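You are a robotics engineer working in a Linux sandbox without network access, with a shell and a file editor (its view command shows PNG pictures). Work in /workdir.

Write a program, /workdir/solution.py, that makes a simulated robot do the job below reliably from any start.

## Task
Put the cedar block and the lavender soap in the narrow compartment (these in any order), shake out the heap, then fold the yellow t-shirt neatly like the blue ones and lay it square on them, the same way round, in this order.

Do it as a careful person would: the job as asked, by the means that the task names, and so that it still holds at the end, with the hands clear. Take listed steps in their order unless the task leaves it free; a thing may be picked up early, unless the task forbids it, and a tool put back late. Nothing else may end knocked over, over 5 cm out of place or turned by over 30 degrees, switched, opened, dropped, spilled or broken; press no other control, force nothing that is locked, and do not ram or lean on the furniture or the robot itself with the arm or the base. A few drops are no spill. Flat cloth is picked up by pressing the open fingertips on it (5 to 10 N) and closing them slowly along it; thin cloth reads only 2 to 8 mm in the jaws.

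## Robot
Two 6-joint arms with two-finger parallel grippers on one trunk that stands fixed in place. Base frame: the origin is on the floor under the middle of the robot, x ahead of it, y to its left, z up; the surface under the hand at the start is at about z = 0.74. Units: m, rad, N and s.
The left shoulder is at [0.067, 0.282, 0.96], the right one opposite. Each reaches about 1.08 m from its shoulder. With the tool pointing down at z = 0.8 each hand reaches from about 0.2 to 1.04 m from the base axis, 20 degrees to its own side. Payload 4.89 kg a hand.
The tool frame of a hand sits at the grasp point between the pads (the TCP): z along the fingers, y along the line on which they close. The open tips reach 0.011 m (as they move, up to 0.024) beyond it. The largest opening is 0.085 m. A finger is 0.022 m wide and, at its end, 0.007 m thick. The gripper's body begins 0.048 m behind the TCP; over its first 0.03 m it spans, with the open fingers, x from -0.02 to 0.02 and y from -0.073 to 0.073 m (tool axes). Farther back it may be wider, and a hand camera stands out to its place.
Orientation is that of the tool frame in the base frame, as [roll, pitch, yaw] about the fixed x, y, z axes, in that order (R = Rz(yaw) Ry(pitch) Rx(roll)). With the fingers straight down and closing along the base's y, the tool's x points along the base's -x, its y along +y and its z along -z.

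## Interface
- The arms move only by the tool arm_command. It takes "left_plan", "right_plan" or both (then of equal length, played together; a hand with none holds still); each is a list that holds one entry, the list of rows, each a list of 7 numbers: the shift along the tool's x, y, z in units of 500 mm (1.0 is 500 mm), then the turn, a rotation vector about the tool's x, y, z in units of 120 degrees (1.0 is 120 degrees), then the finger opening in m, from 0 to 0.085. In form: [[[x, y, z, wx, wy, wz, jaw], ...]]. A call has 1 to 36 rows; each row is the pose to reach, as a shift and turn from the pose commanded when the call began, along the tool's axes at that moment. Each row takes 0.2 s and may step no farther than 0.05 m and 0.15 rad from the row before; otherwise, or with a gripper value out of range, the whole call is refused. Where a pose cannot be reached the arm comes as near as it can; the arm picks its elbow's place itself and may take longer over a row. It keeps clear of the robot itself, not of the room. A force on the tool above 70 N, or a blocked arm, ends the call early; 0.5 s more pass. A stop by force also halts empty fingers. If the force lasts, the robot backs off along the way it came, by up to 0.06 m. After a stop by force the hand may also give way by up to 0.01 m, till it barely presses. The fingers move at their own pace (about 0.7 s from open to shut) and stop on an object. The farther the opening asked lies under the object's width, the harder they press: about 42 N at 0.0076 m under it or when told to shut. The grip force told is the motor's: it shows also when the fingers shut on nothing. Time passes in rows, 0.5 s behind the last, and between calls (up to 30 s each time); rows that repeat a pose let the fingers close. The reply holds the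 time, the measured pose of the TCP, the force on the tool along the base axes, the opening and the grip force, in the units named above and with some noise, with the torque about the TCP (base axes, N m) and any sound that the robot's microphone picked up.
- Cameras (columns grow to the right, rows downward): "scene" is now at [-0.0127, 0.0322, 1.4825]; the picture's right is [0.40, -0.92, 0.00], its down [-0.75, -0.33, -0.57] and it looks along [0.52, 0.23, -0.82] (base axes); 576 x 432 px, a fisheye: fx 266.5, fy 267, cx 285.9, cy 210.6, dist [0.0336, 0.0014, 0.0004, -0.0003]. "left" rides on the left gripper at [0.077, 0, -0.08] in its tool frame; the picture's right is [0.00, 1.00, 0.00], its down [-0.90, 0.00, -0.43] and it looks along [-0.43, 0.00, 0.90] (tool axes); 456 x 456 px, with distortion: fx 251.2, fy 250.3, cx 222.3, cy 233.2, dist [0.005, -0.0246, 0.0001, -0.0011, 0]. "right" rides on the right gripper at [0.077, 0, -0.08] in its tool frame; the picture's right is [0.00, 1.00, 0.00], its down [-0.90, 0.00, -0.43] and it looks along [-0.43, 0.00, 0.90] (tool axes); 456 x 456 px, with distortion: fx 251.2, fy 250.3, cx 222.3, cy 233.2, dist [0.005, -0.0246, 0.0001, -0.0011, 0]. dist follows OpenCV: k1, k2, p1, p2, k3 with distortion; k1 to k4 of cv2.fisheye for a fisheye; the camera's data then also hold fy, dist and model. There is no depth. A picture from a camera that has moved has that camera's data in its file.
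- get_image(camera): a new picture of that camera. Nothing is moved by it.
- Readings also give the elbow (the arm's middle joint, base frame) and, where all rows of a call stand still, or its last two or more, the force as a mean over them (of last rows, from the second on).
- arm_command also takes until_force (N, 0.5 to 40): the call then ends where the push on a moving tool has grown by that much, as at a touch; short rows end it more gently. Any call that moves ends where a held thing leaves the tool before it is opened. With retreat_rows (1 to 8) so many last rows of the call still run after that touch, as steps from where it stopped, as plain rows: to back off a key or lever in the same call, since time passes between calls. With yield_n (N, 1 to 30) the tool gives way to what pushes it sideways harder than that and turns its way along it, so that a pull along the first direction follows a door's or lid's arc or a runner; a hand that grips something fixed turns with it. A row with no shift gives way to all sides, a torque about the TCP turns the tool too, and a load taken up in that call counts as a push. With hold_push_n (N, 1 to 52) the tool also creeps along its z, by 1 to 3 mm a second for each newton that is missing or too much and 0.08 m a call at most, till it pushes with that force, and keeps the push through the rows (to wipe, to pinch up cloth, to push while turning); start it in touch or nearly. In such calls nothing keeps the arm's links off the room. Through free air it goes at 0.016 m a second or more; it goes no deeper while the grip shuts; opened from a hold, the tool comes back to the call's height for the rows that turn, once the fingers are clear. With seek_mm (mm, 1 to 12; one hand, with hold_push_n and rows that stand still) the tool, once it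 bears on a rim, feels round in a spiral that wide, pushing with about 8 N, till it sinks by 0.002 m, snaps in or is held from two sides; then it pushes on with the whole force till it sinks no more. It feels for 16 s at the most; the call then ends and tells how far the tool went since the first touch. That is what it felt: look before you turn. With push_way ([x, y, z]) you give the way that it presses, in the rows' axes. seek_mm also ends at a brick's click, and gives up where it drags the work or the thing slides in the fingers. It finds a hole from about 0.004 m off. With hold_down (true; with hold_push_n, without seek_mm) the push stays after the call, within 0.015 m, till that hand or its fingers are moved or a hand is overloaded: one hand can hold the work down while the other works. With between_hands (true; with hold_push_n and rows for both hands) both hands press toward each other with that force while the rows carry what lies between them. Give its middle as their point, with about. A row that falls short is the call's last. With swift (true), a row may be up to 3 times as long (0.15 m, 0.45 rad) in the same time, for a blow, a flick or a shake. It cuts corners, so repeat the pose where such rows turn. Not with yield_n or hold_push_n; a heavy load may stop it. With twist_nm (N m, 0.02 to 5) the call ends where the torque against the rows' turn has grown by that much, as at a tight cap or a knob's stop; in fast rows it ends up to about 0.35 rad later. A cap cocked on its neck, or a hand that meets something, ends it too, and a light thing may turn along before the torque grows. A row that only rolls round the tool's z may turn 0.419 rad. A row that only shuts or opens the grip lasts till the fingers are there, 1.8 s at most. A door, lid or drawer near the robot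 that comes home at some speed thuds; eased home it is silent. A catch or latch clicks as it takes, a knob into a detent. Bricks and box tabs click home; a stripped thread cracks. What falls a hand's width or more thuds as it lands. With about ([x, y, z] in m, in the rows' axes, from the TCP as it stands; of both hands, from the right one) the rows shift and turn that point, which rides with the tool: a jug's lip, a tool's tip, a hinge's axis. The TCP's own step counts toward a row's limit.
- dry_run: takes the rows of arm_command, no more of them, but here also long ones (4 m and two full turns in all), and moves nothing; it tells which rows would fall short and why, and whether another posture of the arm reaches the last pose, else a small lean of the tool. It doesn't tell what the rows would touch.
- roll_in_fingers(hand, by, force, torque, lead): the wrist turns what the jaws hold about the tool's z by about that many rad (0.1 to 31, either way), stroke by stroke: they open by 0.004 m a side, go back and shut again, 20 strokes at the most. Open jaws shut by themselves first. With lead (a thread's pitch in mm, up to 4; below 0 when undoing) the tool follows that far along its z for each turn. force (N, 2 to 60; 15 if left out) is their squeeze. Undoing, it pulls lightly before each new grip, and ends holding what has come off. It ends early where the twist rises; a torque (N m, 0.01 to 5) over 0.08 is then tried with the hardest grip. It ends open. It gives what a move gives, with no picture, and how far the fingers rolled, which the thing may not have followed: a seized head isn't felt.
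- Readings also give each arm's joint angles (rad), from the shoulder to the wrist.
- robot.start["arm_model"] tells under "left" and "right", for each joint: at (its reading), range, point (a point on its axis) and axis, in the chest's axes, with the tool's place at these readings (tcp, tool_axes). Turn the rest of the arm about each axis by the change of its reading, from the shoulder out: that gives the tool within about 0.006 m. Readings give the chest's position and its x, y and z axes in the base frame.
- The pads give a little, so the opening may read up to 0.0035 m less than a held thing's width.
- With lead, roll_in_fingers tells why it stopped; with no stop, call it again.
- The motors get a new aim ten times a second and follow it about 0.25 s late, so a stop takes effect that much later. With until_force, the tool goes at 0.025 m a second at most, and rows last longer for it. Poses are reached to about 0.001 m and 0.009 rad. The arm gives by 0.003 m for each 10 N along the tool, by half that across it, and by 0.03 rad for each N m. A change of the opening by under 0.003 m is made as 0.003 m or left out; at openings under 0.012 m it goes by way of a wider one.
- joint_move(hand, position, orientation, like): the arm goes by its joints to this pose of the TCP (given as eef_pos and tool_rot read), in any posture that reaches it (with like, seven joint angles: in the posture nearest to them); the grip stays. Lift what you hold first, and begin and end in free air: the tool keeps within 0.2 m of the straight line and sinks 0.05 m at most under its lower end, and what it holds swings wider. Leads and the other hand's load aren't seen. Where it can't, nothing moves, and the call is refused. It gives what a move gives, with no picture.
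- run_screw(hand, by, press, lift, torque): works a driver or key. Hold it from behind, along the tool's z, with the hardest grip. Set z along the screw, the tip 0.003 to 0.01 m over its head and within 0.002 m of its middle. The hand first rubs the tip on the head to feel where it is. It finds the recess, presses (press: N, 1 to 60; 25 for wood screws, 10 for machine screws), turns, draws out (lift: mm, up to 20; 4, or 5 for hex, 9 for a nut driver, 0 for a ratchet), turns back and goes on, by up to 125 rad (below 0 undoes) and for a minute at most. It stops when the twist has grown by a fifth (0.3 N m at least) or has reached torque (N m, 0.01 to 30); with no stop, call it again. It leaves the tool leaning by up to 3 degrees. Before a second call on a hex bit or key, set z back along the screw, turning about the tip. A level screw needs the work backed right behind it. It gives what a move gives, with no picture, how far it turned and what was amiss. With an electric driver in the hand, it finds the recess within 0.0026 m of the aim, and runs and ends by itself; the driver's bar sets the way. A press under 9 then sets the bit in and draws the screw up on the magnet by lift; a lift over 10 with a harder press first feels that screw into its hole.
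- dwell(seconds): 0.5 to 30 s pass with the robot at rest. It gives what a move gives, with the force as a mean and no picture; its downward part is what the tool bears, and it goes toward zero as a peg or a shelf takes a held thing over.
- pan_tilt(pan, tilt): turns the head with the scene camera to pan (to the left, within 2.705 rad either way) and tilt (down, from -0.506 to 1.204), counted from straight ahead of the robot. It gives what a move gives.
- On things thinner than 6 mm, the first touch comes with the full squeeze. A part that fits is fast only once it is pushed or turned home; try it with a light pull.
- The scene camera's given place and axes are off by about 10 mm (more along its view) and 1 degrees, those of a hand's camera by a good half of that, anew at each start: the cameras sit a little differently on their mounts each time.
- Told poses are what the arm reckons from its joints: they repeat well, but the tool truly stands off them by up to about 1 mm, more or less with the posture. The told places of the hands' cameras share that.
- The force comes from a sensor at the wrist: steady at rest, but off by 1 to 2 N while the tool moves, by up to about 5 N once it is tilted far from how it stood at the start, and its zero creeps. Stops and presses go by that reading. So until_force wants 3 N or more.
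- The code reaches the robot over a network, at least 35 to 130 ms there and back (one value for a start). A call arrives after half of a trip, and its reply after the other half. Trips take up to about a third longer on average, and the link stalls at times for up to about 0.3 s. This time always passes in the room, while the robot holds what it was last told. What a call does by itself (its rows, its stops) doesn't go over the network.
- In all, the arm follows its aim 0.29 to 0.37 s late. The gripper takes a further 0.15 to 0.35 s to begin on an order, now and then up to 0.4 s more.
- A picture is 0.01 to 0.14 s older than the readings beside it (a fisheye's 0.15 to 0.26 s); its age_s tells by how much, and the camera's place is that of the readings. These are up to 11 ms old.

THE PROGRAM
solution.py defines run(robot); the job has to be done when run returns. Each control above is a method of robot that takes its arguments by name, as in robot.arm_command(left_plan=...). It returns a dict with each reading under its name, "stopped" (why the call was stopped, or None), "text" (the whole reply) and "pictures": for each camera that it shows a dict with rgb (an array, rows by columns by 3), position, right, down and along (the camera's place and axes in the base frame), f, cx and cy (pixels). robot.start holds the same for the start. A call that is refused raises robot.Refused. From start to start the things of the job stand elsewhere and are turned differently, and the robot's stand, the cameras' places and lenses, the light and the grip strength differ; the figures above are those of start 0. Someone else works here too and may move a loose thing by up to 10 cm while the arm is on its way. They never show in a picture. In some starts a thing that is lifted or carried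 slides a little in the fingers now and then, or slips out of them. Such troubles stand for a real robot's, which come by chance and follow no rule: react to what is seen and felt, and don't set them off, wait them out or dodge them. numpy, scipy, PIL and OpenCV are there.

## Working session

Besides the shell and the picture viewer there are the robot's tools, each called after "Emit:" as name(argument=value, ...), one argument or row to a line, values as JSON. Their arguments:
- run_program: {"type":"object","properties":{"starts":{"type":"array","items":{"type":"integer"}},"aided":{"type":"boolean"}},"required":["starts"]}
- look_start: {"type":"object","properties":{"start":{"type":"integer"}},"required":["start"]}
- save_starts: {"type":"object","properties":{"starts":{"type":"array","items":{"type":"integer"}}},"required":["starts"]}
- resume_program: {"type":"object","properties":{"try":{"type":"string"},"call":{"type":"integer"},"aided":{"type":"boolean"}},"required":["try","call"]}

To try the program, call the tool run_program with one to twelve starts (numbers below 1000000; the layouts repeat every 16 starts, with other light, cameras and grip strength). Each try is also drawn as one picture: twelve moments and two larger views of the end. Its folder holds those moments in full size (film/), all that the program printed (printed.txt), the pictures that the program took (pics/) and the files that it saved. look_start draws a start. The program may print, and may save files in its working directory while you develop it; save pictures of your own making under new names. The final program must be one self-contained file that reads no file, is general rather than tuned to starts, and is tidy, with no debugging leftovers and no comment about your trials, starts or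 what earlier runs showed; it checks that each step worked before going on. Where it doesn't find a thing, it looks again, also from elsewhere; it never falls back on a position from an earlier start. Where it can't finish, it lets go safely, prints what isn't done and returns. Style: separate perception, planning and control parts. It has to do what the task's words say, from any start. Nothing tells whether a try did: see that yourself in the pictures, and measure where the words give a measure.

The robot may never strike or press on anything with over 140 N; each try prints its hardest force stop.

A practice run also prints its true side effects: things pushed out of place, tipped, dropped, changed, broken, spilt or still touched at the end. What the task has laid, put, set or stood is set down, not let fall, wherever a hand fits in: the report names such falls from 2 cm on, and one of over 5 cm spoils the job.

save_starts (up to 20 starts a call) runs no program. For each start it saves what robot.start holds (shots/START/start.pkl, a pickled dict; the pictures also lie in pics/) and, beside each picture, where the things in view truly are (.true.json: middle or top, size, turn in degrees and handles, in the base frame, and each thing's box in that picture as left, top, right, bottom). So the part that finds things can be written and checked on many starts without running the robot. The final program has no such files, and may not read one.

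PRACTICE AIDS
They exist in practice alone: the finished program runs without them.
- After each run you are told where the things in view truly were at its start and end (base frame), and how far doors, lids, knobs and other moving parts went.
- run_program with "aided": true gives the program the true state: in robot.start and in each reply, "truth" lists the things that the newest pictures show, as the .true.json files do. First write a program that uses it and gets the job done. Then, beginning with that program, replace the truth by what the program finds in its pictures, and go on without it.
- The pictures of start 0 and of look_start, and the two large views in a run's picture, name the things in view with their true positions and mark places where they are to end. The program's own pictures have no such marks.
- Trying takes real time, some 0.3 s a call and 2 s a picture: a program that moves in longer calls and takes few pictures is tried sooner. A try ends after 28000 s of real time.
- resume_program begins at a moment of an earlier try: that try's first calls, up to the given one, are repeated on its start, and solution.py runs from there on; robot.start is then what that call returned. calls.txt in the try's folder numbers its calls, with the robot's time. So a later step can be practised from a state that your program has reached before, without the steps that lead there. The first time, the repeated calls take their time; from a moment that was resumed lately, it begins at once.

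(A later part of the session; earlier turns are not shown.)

```bash
cd /workdir; ls; wc -l src/*; cat src/a_head.py; cat src/e_job.py
```

```text
dev
pics
runs
shots
solution.py
src
start0
   97 src/a_head.py
  378 src/b_see.py
    2 src/build.sh
  469 src/c_plan.py
  143 src/d_ctl.py
  270 src/e_job.py
   81 src/hook.py
    2 src/variants.py
 1442 total
"""Stows two blocks in a tray, then shakes out a t-shirt, folds it and lays it on the pile.

The parts: geometry, perception (pictures to places), planning (places to hand poses),
control (hand poses to robot calls) and the job, which strings them together and checks each step.
Units are m, rad and N.
"""
import itertools
from collections import namedtuple

import cv2
import numpy as np
from scipy.optimize import least_squares
from scipy.spatial.transform import Rotation

HANDS = ("left", "right")
UP = np.array([0.0, 0.0, 1.0])

TABLE = 0.74            # height of the table top
TRAY_FLOOR = 0.745
TRAY_RIM = 0.77
TRAY_WALL = 0.01        # thickness
PILE_TOP = 0.787
BLOCK_HEIGHT = 0.02
HALF_BODY = 0.16        # half the width of the t-shirt's body
TRIES = 4               # at each step


class Trouble(Exception):
    """A step cannot go on as planned."""


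# ---------------------------------------------------------------------------------------------
# Geometry
# ---------------------------------------------------------------------------------------------

def unit(vector):
    return np.asarray(vector, float) / np.linalg.norm(vector)


def wrap(angle, period=2 * np.pi):
    return (angle + period / 2) % period - period / 2


def level(heading):
    """The level unit vector with this heading."""
    return np.array([np.cos(heading), np.sin(heading), 0.0])


def heading_of(vector):
    return np.arctan2(vector[1], vector[0])


def at_height(point, z):
    return np.array([point[0], point[1], z])


def turn(vector):
    """The matrix of a rotation vector."""
    return Rotation.from_rotvec(vector).as_matrix()


def angle_between(axes, other):
    return np.arccos(np.clip((np.sum(axes * other) - 1) / 2, -1, 1))


class Frame:
    """Level axes on the table; with a size, also the rectangle round their origin."""

    def __init__(self, origin, angle, size=(0.0, 0.0)):
        self.origin = at_height(origin, 0.0)
        self.angle = wrap(angle)
        self.ex, self.ey = level(angle), level(angle + np.pi / 2)
        self.size = np.array(size, float)

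    def at(self, x=0.0, y=0.0, z=TABLE):
        x, y = np.asarray(x)[..., None], np.asarray(y)[..., None]
        return self.origin + x * self.ex + y * self.ey + z * UP

    def local(self, points):
        return (np.asarray(points)[..., :2] - self.origin[:2]) @ np.array([self.ex[:2], self.ey[:2]]).T

    def shifted(self, x, y, angle=0.0):
        return Frame(self.at(x, y), self.angle + angle, self.size)

    def distance(self, points):
        """Distance from the rectangle's outline, negative inside."""
        beyond = np.abs(self.local(points)) - self.size / 2
        return np.linalg.norm(np.maximum(beyond, 0), axis=-1) + np.minimum(beyond.max(axis=-1), 0)

    def corners(self):
        x, y = self.size / 2
        return self.at([-x, x, x, -x], [-y, -y, y, y])


BASE = Frame((0.0, 0.0), 0.0)


# ---------------------------------------------------------------------------------------------
# The job
# ---------------------------------------------------------------------------------------------

BLOCKS = ("lavender soap", "cedar block")


class Job:
    def __init__(self, robot):
        self.arms = Arms(robot)
        self.pictures = robot.start["pictures"]
        self.mount = np.zeros(6)
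        self.scene = None
        self.heap = None
        self.blocks = {}

    def attempt(self, step, *arguments, tries=TRIES):
        """Runs a step, which looks afresh each time, until it goes through without trouble."""
        for _ in range(tries):
            try:
                return step(*arguments)
            except Trouble as trouble:
                last = trouble
                print("Trying again:", trouble)
                self.arms.let_go(self.scene)
        raise last

    # Looking

    def snap(self, point, height, twist=0.0, back=0.0):
        aside = {} if self.arms.holds("right") else {"right": PARKED["right"]}
        self.arms.travel({"left": viewpoint(point, height, twist, back), **aside})
        return self.arms.picture("left")

    def look(self, point, height, twist=0.0, back=0.0):
        return View(self.snap(point, height, twist, back), self.mount)

    def seek(self, what, finder, point, height):
        """Looks at a point, and from other sides too, until the finder gives something."""
        for higher, twist in ((0, 0), (0.04, -0.9), (0.08, 0.9)):
            found = finder(self.look(point, height + higher, twist))
            if found is not None:
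                return found
        raise Trouble(f"{what} cannot be seen")

    def survey(self):
        """Calibrates the left camera and finds the pile, the tray and the table's edge."""
        rough = find_roughly(View(self.pictures["scene"]))
        for pan in (0.0, -0.4, 0.4):
            if rough is None:
                self.arms.travel(PARKED)
                self.arms.turn_head(pan, 0.75)
                rough = find_roughly(View(self.arms.picture("scene")))
        if rough is None:
            raise Trouble("the heap and the pile cannot be seen")
        heap, pile = rough
        between = (heap + pile) / 2
        stations = [(between, 0.46, 0.3, 0.05), (between, 0.3, 0, 0.22), (heap, 0.36, -1.2, 0.1), (heap, 0.4, 0.9, 0.1),
                    (pile, 0.37, 1.2, 0), (pile, 0.46, 0, 0), (pile, 0.37, -1.2, 0)]
        self.mount = calibrate([self.pictures["left"]] + [self.snap(*station) for station in stations])
        pile = self.see_pile(pile)
        tray, compartment = self.seek("the tray", lambda view: find_tray(view, pile), pile.origin, 0.37)
        edge = self.seek("the table's edge", lambda view: find_table_edge(view, tray), tray.at(-0.36, -0.14), 0.44)
        self.scene = Scene(pile, tray, compartment, edge)

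    def see_pile(self, near):
        return self.seek("the blue pile", lambda view: find_pile(view, near), near, 0.37)

    def see_shirt(self, y, height=0.46):
        """The shirt on the table, seen from over a point so far from the table's edge."""
        def finder(view):
            shirt = find_shirt([view], self.scene)
            return shirt and (shirt, view)
        return self.seek("the yellow t-shirt", finder, self.scene.edge.at(-0.39, y), height)

    # The blocks

    def locate_blocks(self, wanted):
        """Looks over the table and the tray for the blocks, until the wanted one is found."""
        tray = self.scene.tray
        for x, y in ((-0.25, -0.08), (-0.04, -0.1), (-0.38, 0.02), (-0.2, 0.16)):
            view = self.look(tray.at(x, y), 0.34)
            if self.heap is None:
                self.heap = find_shirt([view], self.scene)
            found = {name: find_block(view, name, self.scene, tray.at(x, y), 0.22) for name in BLOCKS}
            self.blocks.update({name: block for name, block in found.items() if block})
            if found[wanted]:
                return
        raise Trouble(f"the {wanted} cannot be seen")

    def measure_block(self, name):
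        """Measures a block from straight above."""
        for _ in range(TRIES):
            expected = self.blocks[name].origin
            view = self.look(expected, 0.24, 0.6)
            found = {other: find_block(view, other, self.scene, expected, 0.14) for other in BLOCKS}
            self.blocks.update({other: block for other, block in found.items() if block})
            if not found[name]:
                self.locate_blocks(name)
            elif np.linalg.norm(found[name].origin - expected) < 0.03:
                break
        return self.blocks[name]

    def grip_block(self, name, grip):
        arms, block = self.arms, self.blocks[name]
        arms.move({"left": grip.aim._replace(tip=grip.aim.tip + 0.11 * UP)},
                  {"left": grip.aim._replace(tip=grip.aim.tip + 0.05 * UP)})
        seen = find_block(View(arms.picture("left"), self.mount), name, self.scene, block.origin, 0.14)
        if seen and np.linalg.norm(seen.origin - block.origin) > 0.006:
            self.blocks[name] = seen
            raise Trouble(f"the {name} has moved")
        if arms.sink("left", grip.aim.tip[2]) > 0.004:
            raise Trouble(f"a finger met something beside the {name}")
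        arms.set_jaws({"left": grip.width - 0.015})
        if abs(arms.gap("left") - grip.width) > 0.006:
            arms.set_jaws({"left": grip.aim.opening})
            raise Trouble(f"the fingers did not close on the {name} alone")

    def set_block_down(self, name, grip, place):
        """Carries the held block to its place and lets go of it there, unless it lands on something."""
        arms, floor = self.arms, self.scene.floor_at(place.origin)
        arms.move(*carry_block(grip, arms.aims()["left"].tip, place, self.scene), step=0.035)
        if arms.sink("left", floor - 0.003) > 0.018:
            return False
        arms.set_jaws({"left": grip.aim.opening})
        arms.move({"left": Aim(arms.aims()["left"].tip + 0.1 * UP)})
        self.blocks[name] = place
        return True

    def stow_block(self, name):
        """Puts a block in the compartment, by way of a free spot if its ends cannot be gripped."""
        scene = self.scene
        for _ in range(TRIES):
            block = self.measure_block(name)
            neighbours = [other for key, other in self.blocks.items() if key != name]
            others = neighbours + ([self.heap] if self.heap else [])
            ends, sides = (block_grip(block, scene, others, lengthwise) for lengthwise in (True, False))
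            if in_compartment(block, scene) and (leaves_room(block, scene) or ends.room < 0.002):
                return
            grip = ends if ends.room > min(0.002, sides.room) else sides
            self.grip_block(name, grip)
            places = slots(scene, neighbours) * (grip is ends) + [free_spot(block, scene, others)]
            if not any(self.set_block_down(name, grip, place) for place in places):
                raise Trouble(f"there is no room to set the {name} down")
        raise Trouble(f"the {name} does not go into the compartment")

    def stow_blocks(self):
        for name in BLOCKS * 2:
            if name not in self.blocks:
                self.attempt(self.locate_blocks, name)
            if not in_compartment(self.blocks[name], self.scene):
                self.attempt(self.stow_block, name, tries=2 * TRIES)

    # The shirt

    def shake_out_heap(self):
        """Shakes the heap out by its sleeves and lays it face down, its collar part folded back."""
        arms = self.arms
        middle = self.see_shirt(0.24, 0.42)[0].middle
        heap = find_shirt([self.look(middle, 0.36, -1.0, 0.12), self.look(middle, 0.36)], self.scene)
        if heap is None:
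            raise Trouble("the heap cannot be seen")
        arms.pinch(pinch_aims(sleeve_pinches(heap), self.scene.tray))
        gathered, slack, taut = (hang_by_sleeves(arms.aims(), span) for span in (0.3, 0.37, SLEEVE_SPAN))
        arms.carry([shifted(arms.aims(), 0.08 * UP - 0.02 * BASE.ex), gathered, slack])
        arms.carry(shake(slack, 0.08), swift=True)
        arms.carry([taut] + lay_from_sleeves(taut, self.scene.tray))
        arms.release(0.03, -0.02 * BASE.ex + 0.02 * UP)

    def shake_out_by_side(self):
        """Shakes the shirt by its near side and lays it flat along the table's edge."""
        arms, edge = self.arms, self.scene.edge
        shirt = self.see_shirt(0.2, 0.48)[0]
        if shirt.area < 0.07:
            raise Trouble("the shirt has not come open")
        outline = Outline(shirt, edge)
        collar_folded = outline.top(outline.flank(-1) + 0.12) < 0.315
        arms.pinch(pinch_aims(side_pinches(outline, collar_folded), self.scene.tray))
        axes = side_axes(edge, collar_folded)
        arms.carry([shifted(arms.aims(), 0.08 * UP), hang_by_side(axes, edge)])
        span = arms.draw_taut("right", 0.11 * edge.ex)
        arms.carry(shake(arms.aims(), 0.1), swift=True)
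        arms.carry(lay_from_side(axes, span, edge))
        arms.release(0.045, -0.02 * edge.ey + 0.008 * UP)

    def lies_flat(self):
        shirt, view = self.see_shirt(0.2)
        outline = Outline(shirt, self.scene.edge)
        return (outline.neck is not None and outline.length > 0.385 and outline.width(0.12) > 0.27
                and not print_showing(view, shirt))

    def shake_out(self):
        self.arms.turn_head(0.05, 0.7)
        self.attempt(self.shake_out_heap)
        for _ in range(TRIES):
            self.attempt(self.shake_out_by_side)
            if self.lies_flat():
                return
        raise Trouble("the shirt does not lie flat")

    def turn_side_over(self, outline, frame, side):
        """Turns the near (-1) or the far (1) side, with its sleeve, onto the back, and keeps hold of it."""
        arms = self.arms
        pinches, places = flap_pinches(outline, side)
        grips = pinch_aims(pinches, self.scene.tray)
        draw, over = fold_flap(grips, places, frame, side)
        arms.pinch(grips)
        arms.carry([shifted(arms.aims(), 0.015 * UP)] + draw, step=0.025)
        arms.carry(over)

    def fold_near_side(self):
        """Draws the shirt to the table's edge, folds its near side, and trims that fold at the shoulder."""
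        arms, edge = self.arms, self.scene.edge
        outline = Outline(self.see_shirt(0.2, 0.44)[0], edge).centre_on_neck((-1, 1))
        frame = fold_line_on_edge(outline, edge)
        self.turn_side_over(outline, frame, -1)
        away = FLAP_SWEEP * frame.ey + 0.008 * UP
        arms.release(0.04, away, ["left"])
        shirt = find_shirt([self.look(frame.at(0.3, -0.12), 0.36)], self.scene)
        excess = near_shoulder_width(shirt, frame) - SHOULDER if shirt else 0
        print("excess", excess)
        if excess > 0.002:
            sleeve = arms.aims()["right"].tip
            pulled = sleeve + min(2 * excess, 0.07) * frame.ey
            arms.move({"right": Aim((sleeve + pulled) / 2 + 0.012 * UP)}, {"right": Aim(pulled)}, step=0.015)
        arms.release(0.04, away, ["right"])

    def fold_far_side(self):
        outline = Outline(self.see_shirt(0.15, 0.44)[0], self.scene.edge).centre_on_neck((1,))
        self.turn_side_over(outline, outline.frame, 1)
        self.arms.release(0.04, -FLAP_SWEEP * outline.frame.ey + 0.008 * UP)

    def fold_sides(self):
        self.attempt(self.fold_near_side)
        self.attempt(self.fold_far_side)

    def lay_strip(self):
        arms, pile = self.arms, self.scene.pile
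        strip = Strip(Outline(self.see_shirt(0.13, 0.42)[0], self.scene.edge).centre_on_sides())
        arms.pinch(strip.grips)
        arms.carry(strip.hang(pile))
        arms.carry(strip.lay_lower_half(pile))
        arms.carry(strip.lay_upper_half(pile))
        arms.release(0.04, 0.035 * pile.ey)

    def stack(self):
        self.scene = self.scene._replace(pile=self.attempt(self.see_pile, self.scene.pile.origin))
        self.attempt(self.lay_strip)
        pile = self.scene.pile
        packet = self.seek("the folded t-shirt", lambda view: find_packet(view, pile), pile.origin, 0.4)
        x, y = pile.local(packet.outline).T
        print("Edges:", np.round([x.min(), x.max(), y.min(), y.max()], 3))
        self.arms.travel(PARKED)


def run(robot):
    job = Job(robot)
    steps = [("find the things", lambda: job.attempt(job.survey)),
             ("put the block and the soap in the narrow compartment", job.stow_blocks),
             ("shake out the heap", job.shake_out),
             ("fold the t-shirt's sides", job.fold_sides),
             ("lay it folded and square on the pile", job.stack)]
    for index, (_, step) in enumerate(steps):
        try:
            step()
        except Trouble as trouble:
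            job.arms.let_go(job.scene)
            print(f"Stopped: {trouble}. Not done:", "; ".join(name for name, _ in steps[index:]))
            return
    print("Done.")
```

```bash
cd /workdir; cat src/c_plan.py; cat src/hook.py src/variants.py; cat src/build.sh
```

```text
# ---------------------------------------------------------------------------------------------
# Planning: the arms
# ---------------------------------------------------------------------------------------------

# An aim places a hand by the point where its shut fingertips meet; None keeps a value as it is.
# A leg of a move maps hands to their aims.
Aim = namedtuple("Aim", "tip axes opening", defaults=(None, None, None))

TIP = 0.024             # from the TCP to the shut fingertips
OPEN = 0.085
CAMERA = np.array([0.077, 0.0, -0.08 - TIP])    # from the fingertips, in tool axes
ARM_BASE = {"left": np.array([0.06, 0.42, 0.96]), "right": np.array([0.06, -0.42, 0.96])}
SIDE = {"left": 1, "right": -1}
UPPER_ARM, FOREARM = 0.425, 0.392
STRETCH = 0.811         # the most that the two are asked to span
ROLL = 2.85             # the most that the last joint is asked to turn


def tool(heading, tilt=0.0):
    """Fingers down and closing across the heading, the camera behind; tilt swings the tips ahead."""
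    return turn(heading * UP) @ turn([0.0, -tilt, 0.0]) @ np.diag([-1.0, 1.0, -1.0])


def leaned(axes, toward, angle):
    """The axes with the gripper's body leaned toward a level direction."""
    return turn(unit(np.cross(UP, toward)) * angle) @ axes


def outward(hand, point):
    return unit(at_height(point - ARM_BASE[hand], 0.0))


PARKED = {hand: Aim(np.array([0.45, 0.5 * SIDE[hand], 0.98]), tool(0.0)) for hand in HANDS}


def arm_posture(hand, tip, axes):
    """The heading of the arm's plane, and the three wrist joints from the hand backward."""
    last = tip - (TIP + 0.242) * axes[:, 2]
    offset = last - ARM_BASE[hand]
    swing = heading_of(offset) + SIDE[hand] * np.arcsin(min(1.0, 0.134 / np.hypot(*offset[:2])))
    normal = level(swing + np.pi / 2)
    middle = last - 0.1 * unit(np.cross(axes[:, 2], normal))
    return swing, (last, middle, middle + SIDE[hand] * 0.134 * normal)


def stretch(hand, tip, axes):
    return np.linalg.norm(arm_posture(hand, tip, axes)[1][2] - ARM_BASE[hand])


def within_reach(hand, tip, axes, limit=STRETCH, most=1.2):
    """The axes leaned back toward the arm's base as little as it takes to reach the point."""
    options = (leaned(axes, -outward(hand, tip), angle) for angle in np.arange(0, most, 0.008))
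    shortest = (np.inf, axes)
    for option in options:
        needed = stretch(hand, tip, option)
        if needed <= limit:
            return option
        shortest = min(shortest, (needed, option), key=lambda entry: entry[0])
    return shortest[1]


def farthest(hand, start, end, axes):
    """The point nearest to the end of a line that the hand reaches with a moderate lean."""
    for share in np.arange(1, 0, -0.02):
        tip = start + share * (end - start)
        if stretch(hand, tip, within_reach(hand, tip, axes, 0.805, 0.95)) <= 0.805:
            return tip
    return start


def lean_and_heading(hand, aim):
    """Splits an aim's axes into a lean and a heading that does not wind the last joint past its stop."""
    pivot = np.cross(aim.axes[:, 2], UP)
    lean = pivot * np.arccos(np.clip(-aim.axes[2, 2], -1, 1)) / max(np.linalg.norm(pivot), 1e-9)
    swing = arm_posture(hand, aim.tip, aim.axes)[0]
    return lean, swing + wrap(heading_of(-(turn(-lean) @ aim.axes)[:, 0]) - swing)


def blend(hand, start, end, share):
    (lean, heading), (end_lean, end_heading) = (lean_and_heading(hand, aim) for aim in (start, end))
    axes = turn(lean + share * (end_lean - lean)) @ tool(heading + share * (end_heading - heading))
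    return Aim(start.tip + share * (end.tip - start.tip), axes, start.opening + share * (end.opening - start.opening))


def elbow(hand, wrist):
    span = np.clip(np.linalg.norm(wrist - ARM_BASE[hand]), 0.1, STRETCH)
    along = unit(wrist - ARM_BASE[hand])
    ahead = (span ** 2 + UPPER_ARM ** 2 - FOREARM ** 2) / (2 * span)
    return ARM_BASE[hand] + ahead * along + np.sqrt(UPPER_ARM ** 2 - ahead ** 2) * unit(UP - along[2] * along)


def spheres(hand, aim):
    """Centres and radii of balls that cover the fingers, gripper, camera, wrist and forearm."""
    jaw = aim.opening / 2
    local = [(0, side * y, z, radius) for side in (-1, 1)
             for y, z, radius in ((jaw + 0.008, -0.045, 0.015), (0.027 + 0.4 * jaw, -0.09, 0.03))]
    local += [(0, 0, z, 0.043) for z in (-0.13, -0.175, -0.22)] + [(*CAMERA - 0.008 * UP, 0.032)]
    local = np.array(local)
    last, middle, first = arm_posture(hand, aim.tip, aim.axes)[1]
    arm = [last, (last + middle) / 2, middle, (middle + first) / 2, *np.linspace(first, elbow(hand, first), 7)]
    radii = np.r_[local[:, 3], [0.046] * 3, [0.06] * 2, [0.05] * 6]
    return np.vstack([aim.tip + local[:, :3] @ aim.axes.T, arm]), radii


def room_between(left, right):
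    """The least gap between two sets of balls."""
    return (np.linalg.norm(left[0][:, None] - right[0], axis=2) - left[1][:, None] - right[1]).min()


def steps_between(start, end, step, most_turn):
    """Rows from one pair of aims to another, in steps no longer than these."""
    count = max(max(np.linalg.norm(end[hand].tip - start[hand].tip) / step,
                    angle_between(end[hand].axes, start[hand].axes) / most_turn) for hand in HANDS)
    shares = np.linspace(0, 1, int(count - 1e-6) + 2)[1:]
    return [{hand: blend(hand, start[hand], end[hand], share) for hand in HANDS} for share in shares]


def rows_through(start, legs, step, swift=False):
    """For both hands, the rows of aims that pass through the legs in step, leaned into reach."""
    step, most_turn = np.array([step, 0.13]) * (3 if swift else 1)
    rows, asked = [start], start
    for leg in legs:
        goal = {hand: Aim(*(old if new is None else new for old, new in zip(asked[hand], leg.get(hand, Aim()))))
                for hand in HANDS}
        for row in steps_between(asked, goal, step, most_turn):
            row = {hand: aim._replace(axes=within_reach(hand, aim.tip, aim.axes)) for hand, aim in row.items()}
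            rows += steps_between(rows[-1], row, 1.01 * step, 1.08 * most_turn)
        asked = goal
    return rows[1:]


def hands_clear(rows):
    return all(room_between(*(spheres(hand, row[hand]) for hand in HANDS)) > 0 for row in rows)


def viewpoint(point, height, twist=0.0, back=0.0):
    """The left hand's aim that shows a point of the table from as nearly above as it can."""
    away = outward("left", point)
    for distance in np.arange(back, 0.6, 0.01):
        axes = leaned(tool(heading_of(away) + twist, -0.275), -away, np.arctan2(distance, height))
        tip = at_height(point, TABLE + height) - away * distance - axes @ CAMERA
        if stretch("left", tip, axes) < 0.8:
            break
    return Aim(tip, axes, OPEN)


def over_table(point, axes, opening, height):
    """The aim that holds the lower edge of the open fingertips so high over a point."""
    low_side = axes[:, 0] * -np.sign(axes[2, 0])
    shortfall = 0.013 * (opening / OPEN) ** 2
    tip = at_height(point, TABLE + height) + shortfall * axes[:, 2]
    tip -= 0.011 * low_side * (0.6 * min(1.0, abs(low_side[2]) / 0.2) * (1 - UP) + UP)
    return Aim(tip, axes, opening)


# A pinch closes across its heading; flipped, with the camera ahead, it costs flip_cost.
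Pinch = namedtuple("Pinch", "point heading opening flip_cost", defaults=(0.5,))


def pinch_options(hand, pinch, tray):
    """Ways to hold the hand for a pinch with both fingertips level, best first."""
    options = []
    for flip, twist, tilt in itertools.product((0, 1), np.arange(-0.8, 0.81, 0.1), np.arange(-0.8, 0.81, 0.05)):
        heading = pinch.heading + twist + flip * np.pi
        aim = over_table(pinch.point, tool(heading, tilt), pinch.opening, 0.01)
        roll = wrap(heading - arm_posture(hand, aim.tip, aim.axes)[0])
        if stretch(hand, aim.tip, aim.axes) > 0.803 or abs(roll) > ROLL - 0.3:
            continue
        centres, radii = spheres(hand, aim._replace(tip=aim.tip - 0.01 * UP))
        floor = np.where(tray.distance(centres) < radii, TRAY_RIM, TABLE)
        if np.all(centres[:, 2] - radii > floor + 0.003):
            cost = (twist / 0.3) ** 2 + (tilt / 0.35) ** 2 + flip * pinch.flip_cost
            options.append((cost, aim, (centres, radii)))
    return sorted(options, key=lambda option: option[0])[:150]


def pinch_aims(pinches, tray):
    """Aims just over the cloth for two pinches, such that the hands keep clear of each other."""
    pairs = itertools.product(*(pinch_options(hand, pinches[hand], tray) for hand in HANDS))
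    for left, right in sorted(pairs, key=lambda pair: pair[0][0] + pair[1][0]):
        if room_between(left[2], right[2]) > 0.02:
            return {"left": left[1], "right": right[1]}
    raise Trouble("the hands cannot reach both places on the shirt")


def untwisted(hand, held, heading):
    """Upright axes with this heading or its opposite, whichever is nearer to those of a held aim."""
    own = lean_and_heading(hand, held)[1]
    return tool(own + wrap(heading - own, np.pi))


def shifted(aims, offset):
    return {hand: aim._replace(tip=aim.tip + offset) for hand, aim in aims.items()}


# ---------------------------------------------------------------------------------------------
# Planning: the blocks
# ---------------------------------------------------------------------------------------------

CARRY_HEIGHT = TRAY_RIM + 0.011     # of a carried block's foot
Grip = namedtuple("Grip", "room aim width offset twist")


def in_compartment(block, scene):
    return scene.compartment.distance(block.corners()).max() < 0.004


def leaves_room(block, scene):
    """Whether a block lies far enough toward an end of the compartment for another to go in."""
    return abs(scene.compartment.local(block.origin)[0]) > 0.035


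def room_at(points, block, scene, others):
    """How far points of the table are from the walls and things round a block."""
    if scene.compartment.distance(block.origin) < 0:
        walls = -scene.compartment.distance(points)
    elif scene.tray.distance(block.origin) < 0:
        walls = -scene.tray.distance(points) - TRAY_WALL
    else:
        walls = scene.tray.distance(points)
    return np.min([walls] + [other.distance(points) for other in others], axis=0)


def block_grip(block, scene, others, lengthwise):
    """The grip on a block's ends, or else on its sides, that leaves the fingers most room."""
    jaws = block if lengthwise else block.shifted(0, 0, np.pi / 2)
    width = block.size[0 if lengthwise else 1]
    opening = width + 0.014
    across, along = np.meshgrid(np.linspace(-0.012, 0.012, 5), opening / 2 + np.linspace(0, 0.013, 4))
    grips = []
    for ahead, aside in itertools.product((0, -0.003, 0.003), (0, -0.004, 0.004) if lengthwise else (0, -0.01, 0.01)):
        fingers = jaws.at(ahead + np.stack([along, -along]), aside + np.stack([across, across]))
        room = room_at(fingers, block, scene, others).min()
        heading = scene.tray.angle + np.pi / 2 + wrap(jaws.angle - scene.tray.angle, np.pi)
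        aim = Aim(jaws.at(ahead, aside, scene.floor_at(block.origin) + 0.001), tool(heading), opening)
        grip = Grip(room, aim, width, -aside * jaws.ey, np.pi / 2 if lengthwise else np.pi)
        grips.append((min(room, 0.008) - 0.2 * (abs(ahead) + abs(aside)), grip))
    return max(grips, key=lambda entry: entry[0])[1]


def free_spot(block, scene, others):
    """The nearest place on the table where a block can be gripped any way round."""
    spots = Grid(scene.edge, (-0.42, -0.19), (0.06, 0.16), 0.01).points(TABLE).reshape(-1, 3)
    room = np.min([thing.distance(spots) for thing in [scene.tray, *others]], axis=0)
    spot = spots[np.argmax(10 * np.minimum(room, 0.065) - np.linalg.norm(spots - block.at(), axis=1))]
    return Frame(spot, scene.tray.angle, block.size)


def slots(scene, blocks):
    """The places at the two ends of the narrow compartment, the one farther from other blocks first."""
    inside = [block for block in blocks if scene.compartment.distance(block.origin) < 0]
    ends = [Frame(scene.compartment.at(x), scene.tray.angle) for x in (0.055, -0.055)]
    return sorted(ends, key=lambda end: -min((block.distance(end.origin) for block in inside), default=0))


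def carry_block(grip, tip, place, scene):
    """Legs that bring the held block over its place, entering the tray along the narrow compartment."""
    axes = tool(place.angle + grip.twist)
    start = at_height(tip, max(CARRY_HEIGHT, tip[2] + 0.011))
    over = at_height(place.origin - axes @ grip.aim.axes.T @ grip.offset, start[2])
    legs = [Aim(start)]
    if scene.tray.distance(start) > 0 > scene.tray.distance(over):
        gate = np.clip(scene.compartment.local(start)[0], -0.2, -0.17)
        legs.append(Aim(scene.compartment.at(gate, 0, CARRY_HEIGHT), axes))
    return [{"left": aim} for aim in legs + [Aim(over, axes)]]


# ---------------------------------------------------------------------------------------------
# Planning: the shirt
# ---------------------------------------------------------------------------------------------

LAID = TABLE + 0.011    # height of the fingertips when they let go of cloth on the table
SLEEVE_SPAN = 0.43      # between the hands that hold the shirt by its sleeves
SIDE_DROP = 0.13        # of the sleeve below the hem while the shirt is shaken by its side
SIDE_RISE = 0.055       # of the sleeve above the hem while it is laid down
SIDE_LEAD = 0.1
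UNTWIST = 2.5
SWERVE = 0.03
TIP_HOLD = False
FOLD_AT = (0.086, 0.106)    # where the sides are turned, from the axis: at the hem and at the shoulders
SHOULDER = 0.04         # from the neckline's tip to the fold beside it
SLEEVE_OPENING = 0.045
SLEEVE_DEPTH = 0.022
FLAP_ROLL = 0.6
FLAP_SWEEP = 0.03
CORNER_OPENING = 0.044
CORNER_DEPTH = 0.032
LAY_ROLL = 0.6
LAY_DRAG = 0.133


def shake(aims, height, strokes=3):
    """Swift legs that toss what hangs from the hands."""
    return [shifted(aims, height * UP), aims] * strokes + [aims] * 2


def sleeve_pinches(heap):
    left, right = heap_ends(heap)
    inward = heading_of(right - left)
    return {"left": Pinch(left, inward + 0.35, 0.034, 9), "right": Pinch(right, inward + np.pi + 0.1, 0.036, 9)}


def hang_by_sleeves(held, span):
    """The leg that holds two ends of the heap so far apart in front of the robot."""
    return {hand: Aim(np.array([0.72, 0.1 + SIDE[hand] * span / 2, 1.1]), untwisted(hand, held[hand], -SIDE[hand]), 0.0)
            for hand in HANDS}


def lay_from_sleeves(hanging, tray):
    """Legs that carry the hanging shirt out over the table and draw it down flat toward the tray."""
    height, axes = TABLE + 0.3, {hand: hanging[hand].axes for hand in HANDS}
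    left = farthest("left", tray.at(-0.28, -0.19, height), tray.at(-0.61, -0.05, height), axes["left"])
    for angle in np.arange(0.0, 1.3, 0.02):
        right = left + SLEEVE_SPAN * level(tray.angle + np.pi / 2 - angle)
        if stretch("right", right, within_reach("right", right, axes["right"], 0.805, 0.95)) <= 0.805:
            break
    out = {hand: Aim(tip, within_reach(hand, tip, axes[hand], 0.805, 0.95), 0.0)
           for hand, tip in zip(HANDS, (left, right))}
    home = {hand: Aim(tray.at(x, y, LAID), axes[hand], 0.0)
            for hand, (x, y) in zip(HANDS, ((-0.28, -0.18), (-0.18, 0.238)))}
    legs = [shifted(out, 0.04 * UP), shifted(out, 0.02 * UP), out, out]
    for share in np.linspace(0, 1, 13)[1:]:
        z = LAID + (height - LAID) * (1 - share) ** 1.3
        swerve = SWERVE * np.sin(np.pi * share ** 2.5) * tray.ey     # ends by drawing the near sleeve clear of the body
        legs.append({hand: Aim(at_height(blend(hand, out[hand], home[hand], share ** 1.3).tip + swerve, z),
                               blend(hand, out[hand], home[hand], share).axes) for hand in HANDS})
    return legs


def hem_pinch(outline, side):
    """A pinch on one side as near to the hem as that side lies straight."""
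    flank = outline.flank(side)
    x = next(x for x in np.arange(0.03, 0.1, 0.005) if side * (flank - outline.side(x - 0.008, side)) < 0.012)
    return Pinch(outline.frame.at(x, outline.side(x, side) - side * 0.012), outline.frame.angle + np.pi, 0.04, 9)


def side_pinches(outline, collar_folded):
    """Pinches at the near hem corner and on the near sleeve's top edge.

    While the collar part lies folded back over the body, that edge is turned toward the hem.
    """
    tip = outline.y[outline.x > 0.12].min()
    y = max(outline.flank(-1) - 0.035, tip + 0.012)
    lane = outline.lane(y, 0.12)
    point = outline.frame.at(min(lane.min() + 0.013, lane.mean()) if collar_folded else max(lane.max() - 0.013, lane.mean()), y)
    if collar_folded and TIP_HOLD:
        point = outline.frame.at(outline.lane(tip + 0.012, 0.12).mean(), tip + 0.008)
    return {"left": hem_pinch(outline, -1), "right": Pinch(point, outline.frame.angle + np.pi, 0.032, 9)}


def side_axes(edge, collar_folded):
    """The hands' axes while they hold the near side. A sleeve that lay turned over is turned back."""
    return {"left": tool(edge.angle + np.pi - 0.58), "right": tool(edge.angle + np.pi - 0.18 - UNTWIST * collar_folded)}


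def hang_by_side(axes, edge):
    """The leg that holds up the near side slack, the hem higher so that the collar part falls open."""
    tips = {"left": edge.at(-0.47, 0.02, 1.165 + SIDE_DROP), "right": edge.at(-0.26, 0.02, 1.165)}
    return {hand: Aim(tips[hand], within_reach(hand, tips[hand] + 0.1 * UP, axes[hand], 0.805), 0.0) for hand in HANDS}


def lay_from_side(axes, span, edge):
    """Legs that carry the shirt out over the table and draw it down flat toward the near edge."""
    x, height = -0.55, TABLE + 0.3
    out = edge.local(farthest("left", edge.at(x, 0.03, height), edge.at(x, 0.41, height), axes["left"]))[1]
    home = max(0.04, out - 0.33)

    def both(y, z, rise, lead):
        run = np.sqrt(span ** 2 - rise ** 2 - lead ** 2)
        return {"left": Aim(edge.at(x, y, z), axes["left"]),
                "right": Aim(edge.at(x + run, y + lead, z + rise), axes["right"])}

    # The far sleeve hangs lowest: it must be on its way toward the edge when it meets the table.
    legs = [both(0.1, height + 0.15, SIDE_RISE, 0)]
    legs += [both(out, height + 0.13 * share, SIDE_RISE, SIDE_LEAD * share) for share in (1, 1, 1, 0.75, 0.5, 0.25)]
    return legs + [both(home + (out - home) * aloft, LAID + (height - LAID) * aloft, SIDE_RISE * aloft,
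                        (0.045 - home) * (1 - aloft)) for aloft in np.linspace(1, 0, 11)]


def fold_at(x):
    return np.interp(x, (0, 0.41), FOLD_AT)


def flap_pinches(outline, side):
    """Pinches on one side's hem and sleeve, and where in the cloth (along, across) they will hold it."""
    out = side * outline.y
    sleeve = out[(out > HALF_BODY + 0.005) & (outline.x > 0.22)]
    sleeve_y = max(0.15, np.percentile(sleeve, 97) - SLEEVE_DEPTH if len(sleeve) > 30 else 0)
    sleeve_x = np.median(outline.lane(side * sleeve_y, 0.22)) + 0.008
    pinches = {"left": hem_pinch(outline, side)._replace(flip_cost=0.5),
               "right": Pinch(outline.frame.at(sleeve_x, side * sleeve_y), outline.frame.angle + np.pi, SLEEVE_OPENING)}
    hem_x = outline.frame.local(pinches["left"].point)[0]
    return pinches, {"left": (hem_x, HALF_BODY - 0.012), "right": (sleeve_x, sleeve_y)}


def fold_line_on_edge(outline, edge):
    """The shirt's axes once it is drawn near, so that its far side comes within reach."""
    return edge.shifted(min(edge.local(outline.frame.origin)[0], -0.165 - outline.length), 0.008 + FOLD_AT[1])


def fold_flap(grips, places, frame, side):
    """Legs that bring one held side to its place in these axes, and legs that then turn it over."""
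    inward = -side * frame.ey
    held = {hand: (x, y - abs(grips[hand].axes[:, 1] @ inward) * grips[hand].opening / 2)
            for hand, (x, y) in places.items()}
    draw = [{hand: Aim(frame.at(x, side * y, TABLE + 0.018)) for hand, (x, y) in held.items()}]
    over = []
    for share in np.linspace(0, 1, 9)[1:]:
        leg = {}
        for hand, (x, y) in held.items():
            radius = y - fold_at(x)
            y = fold_at(x) + (radius - 0.008 * share) * np.cos(share * np.pi)
            z = TABLE + 0.016 + 0.008 * share * (hand == "right") + 0.75 * radius * np.sin(share * np.pi)
            rolled = grips[hand]._replace(axes=leaned(untwisted(hand, grips[hand], frame.angle), inward, FLAP_ROLL))
            leg[hand] = Aim(frame.at(x, side * y, z), blend(hand, grips[hand], rolled, share).axes)
        over.append(leg)
    return draw, over


def facing(hand, across, roll=0.0):
    """Axes for holding the shoulders: cameras outward, bodies a little apart and rolled toward the back."""
    upright = tool(across + np.pi * (hand == "right"))
    return leaned(leaned(upright, -SIDE[hand] * level(across), 0.1), level(across + np.pi / 2), roll)


class Strip:
    """The shirt with both sides folded in, and the way to fold it in two onto the pile.

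    The hands take it by its upper corners and let it hang. They draw its lower half over the pile
    from the far end to the near one, and turn the upper half back, which brings the front on top.
    """

    def __init__(self, outline):
        self.frame = outline.frame
        self.across = outline.frame.angle + np.pi / 2
        lanes = [outline.side(outline.length - 0.06, side) - side * 0.014 for side in (-1, 1)]
        self.held = {hand: (outline.top(y) - CORNER_DEPTH, y) for hand, y in zip(HANDS, lanes)}
        self.hanging = np.mean([x for x, _ in self.held.values()])
        self.grips = {hand: over_table(self.frame.at(x + CORNER_OPENING / 2, y), facing(hand, self.across), CORNER_OPENING, 0.009)
                      for hand, (x, y) in self.held.items()}

    def hold(self, middle, across, upright=1.0, roll=0.0):
        """The leg that holds the corners square about a point, the cloth hanging (1) or lying (0)."""
        along = unit(upright * UP + (1 - upright) * level(across + np.pi / 2))
        return {hand: Aim(middle + 1.02 * y * level(across) + (x - self.hanging) * along, facing(hand, across, roll))
                for hand, (x, y) in self.held.items()}

    def hang(self, pile):
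        height = PILE_TOP + self.hanging + 0.07
        lifted, over = self.frame.at(self.hanging - 0.05, 0, height), pile.at(0, pile.size[1] / 2, height)
        legs = [shifted({hand: grip._replace(opening=None) for hand, grip in self.grips.items()}, 0.03 * UP),
                self.hold(at_height(lifted, 1.0), self.across)]
        legs += [self.hold(lifted + share * (over - lifted), self.across + share * wrap(pile.angle - self.across))
                 for share in np.linspace(0, 1, 15)]
        return legs + legs[-1:] * 5

    def lay_lower_half(self, pile):
        half = pile.size[1] / 2
        path = np.linspace((half, self.hanging + 0.07), (0.38 - self.hanging - half - LAY_DRAG, 0.19), 17)
        return [self.hold(pile.at(0, y, PILE_TOP + height), pile.angle) for y, height in path]

    def lay_upper_half(self, pile):
        path = [(-0.47, 0.2), (-0.26, 0.203), (-0.05, 0.202), (0.155, 0.194), (0.335, 0.181), (0.515, 0.161),
                (0.67, 0.137), (0.8, 0.108), (0.9, 0.079), (0.97, 0.05), (1.0, 0.024)]
        half, end = pile.size[1] / 2, 2 * pile.size[1] / 2 + 0.002 - CORNER_DEPTH
        return [self.hold(pile.at(0, share * end - half, PILE_TOP + height), pile.angle, 1 - max(share, 0), LAY_ROLL * max(share, 0))
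                for share, height in path]




# ======== development hook (not part of the final program) ========
import time as _time, traceback as _tb, sys as _sys, builtins as _b
np.set_printoptions(precision=3, suppress=True, linewidth=200)
_t0 = _time.time()
def log(*a):
    with open('log.txt', 'a') as f: _b.print(*a, file=f)
def print(*a): log('PRINT', *a); _b.print(*a)
_J = {}
def _wrap(cls, name, after=None, before=None):
    f = getattr(cls, name)
    def g(self, *a, **k):
        if before: before(self, *a, **k)
        r = f(self, *a, **k)
        if after: after(self, r, *a, **k)
        return r
    setattr(cls, name, g)
def _caller():
    return '/'.join(f.name for f in _tb.extract_stack() if hasattr(Job, f.name) and f.name not in ('attempt', '__init__', 'snap', 'look', 'seek'))
def _played(self, r, rows, hands, **o):
    s = self.state; c = _caller()
    if 'survey' in c and not r: return
    extra = [l[:160] for l in s['text'].split('\n') if not l.startswith(('left_', 'right_', 'chest', 'head', 'clock', 'stops so')) and 'allow a turn' not in l and l]
    log(f"t={s['clock']:.1f} real={_time.time()-_t0:.0f} {c.split('/')[-1]} n={len(rows)}", o, *[f"{h[0]}:{self.aims()[h].tip} F{np.round(s[h+'_wrist_force'],0)} gap {s[h+'_finger_gap']:.4f}" for h in hands], r or '', extra or '')
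_wrap(Arms, 'play', _played)
def _shirt(self, r, cam):
    sc = _J['job'].scene
    for t in self.state.get('truth', []):
        if t['name'] == 'yellow t-shirt' and sc and 'stow' not in _caller():
            F = sc.pile if sc.tray.distance(np.array(t['centre'])) < 0 else sc.edge
            log('   TRUE', _caller().split('/')[-1], *[np.r_[F.local(np.array(p)), p[2]] for p in t['own_corners'] + [t['neck']]], 'open', t['lies_open'], 'top', t['top_z'], 'corners', *F.local(np.array(t['corners']))); break
_wrap(Arms, 'picture', _shirt)
def _outline(o, r, *a):
    e = _J['job'].scene.edge
    log('   OUTLINE', _caller().split('/')[-1], 'hem', e.local(o.frame.origin), 'ang %.1f len %.3f area %.4f neck %s' % (np.degrees(wrap(o.frame.angle - e.angle)), o.length, o.blob.area, o.neck is not None and o.frame.local(o.neck)),
        *[np.array([o.side(x, s) for x in np.arange(0.02, o.length - 0.02, 0.04)]) for s in (-1, 1)])
_wrap(Outline, '__init__', _outline); _wrap(Outline, 'centre_on_neck', _outline); _wrap(Outline, 'centre_on_sides', _outline)
_wrap(Arms, 'draw_taut', lambda self, r, *a: log('   SPAN %.3f' % r))
PAT = False
def _stacked(self, r):
    p, arms = self.scene.pile, self.arms
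    for x in (-0.07, 0.07): self.look(p.at(x, 0), 0.3)
    if PAT:
        for x, y in ((0, -0.085), (-0.055, -0.085), (0.055, -0.085), (0, 0.0)):
            arms.move({'left': Aim(p.at(x, y, 0.85), tool(p.angle + np.pi), 0.0)})
            log('   PAT', arms.sink('left', 0.78, 8) + 0.78)
            arms.move({'left': Aim(p.at(x, y, 0.85))})
        for x in (-0.07, 0.07): self.look(p.at(x, 0), 0.3)
    self.look(p.origin, 0.4)
    arms.travel(PARKED)
_wrap(Job, 'stack', _stacked)
_pa = pinch_aims
def pinch_aims(p, tray):
    r = _pa(p, tray); e = _J['job'].scene.edge
    log('   PINCH', *[f"{h} {e.local(p[h].point)} twist {wrap(lean_and_heading(h, r[h])[1] - p[h].heading):.2f} tilt {np.linalg.norm(lean_and_heading(h, r[h])[0]):.2f}" for h in HANDS]); return r
def _carried(self, r, legs, **o):
    c = _caller()
    if o.get('swift') or 'lay_strip' in c:
        self.picture('scene')
_wrap(Arms, 'carry', _carried)
def _keep(self, r):
    import pickle
    pickle.dump({'mount': self.mount, **{k: (f.origin, f.angle, f.size) for k, f in self.scene._asdict().items()}}, open('scene.pkl', 'wb'))
_wrap(Job, 'survey', _keep)
_wrap(Job, '__init__', lambda self, r, robot: _J.update(job=self))
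_wrap(Job, 'grip_block', None, lambda self, name, g: log('   GRIP', name, self.blocks[name].origin, self.blocks[name].size, 'room %.3f width %.3f' % (g.room, g.width), g.offset))
_run = run
def layout(robot):
    x = np.array(robot.start['left_eef_pos'][:2] + robot.start['right_eef_pos'][:2]) if isinstance(robot.start['left_eef_pos'], list) else np.r_[robot.start['left_eef_pos'][:2], robot.start['right_eef_pos'][:2]]
    heap, pile = find_roughly(View(robot.start['pictures']['scene']))
    for t in robot.start.get('truth', []):
        if t['name'] == 'wardrobe tray':
            return int(np.argmin(np.linalg.norm(np.array([(0.493,-0.192),(0.459,-0.234),(0.453,-0.233),(0.563,-0.12),(0.636,-0.125),(0.523,-0.163),(0.577,-0.055),(0.569,-0.212),(0.55,-0.017),(0.564,-0.043),(0.488,-0.127),(0.535,-0.153),(0.588,-0.123),(0.629,-0.127),(0.497,-0.123),(0.493,-0.112)]) - t['centre'][:2], axis=1)))
VARIANTS = {}
def run(robot):
    v = VARIANTS.get(layout(robot), {}); globals().update(v); log('VARIANT', v)
    try: _run(robot)
    except Exception:
        log(_tb.format_exc()); _b.print('EXC', _tb.format_exc()[-300:])
    _J['job'].arms.picture('scene')
T=dict(TIP_HOLD=True); H=dict(TIP_HOLD=True, UNTWIST=1.3); SM=dict(SLEEVE_OPENING=0.036, SLEEVE_DEPTH=0.012)
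VARIANTS = {0: dict(PAT=True), 1: T, 2: {**H, **SM}, 3: {**T, 'PAT': True}, 4: {}, 6: SM, 7: H, 8: {**T, **SM}, 9: dict(UNTWIST=1.3), 10: {**H, 'PAT': True}, 12: dict(UNTWIST=1.3, **SM), 13: T, 14: {}}
cd /workdir/src
if [ "$1" = final ]; then cat a_head.py b_see.py c_plan.py d_ctl.py e_job.py > ../solution.py; else cat a_head.py b_see.py c_plan.py d_ctl.py e_job.py hook.py variants.py > ../solution.py; fi
```

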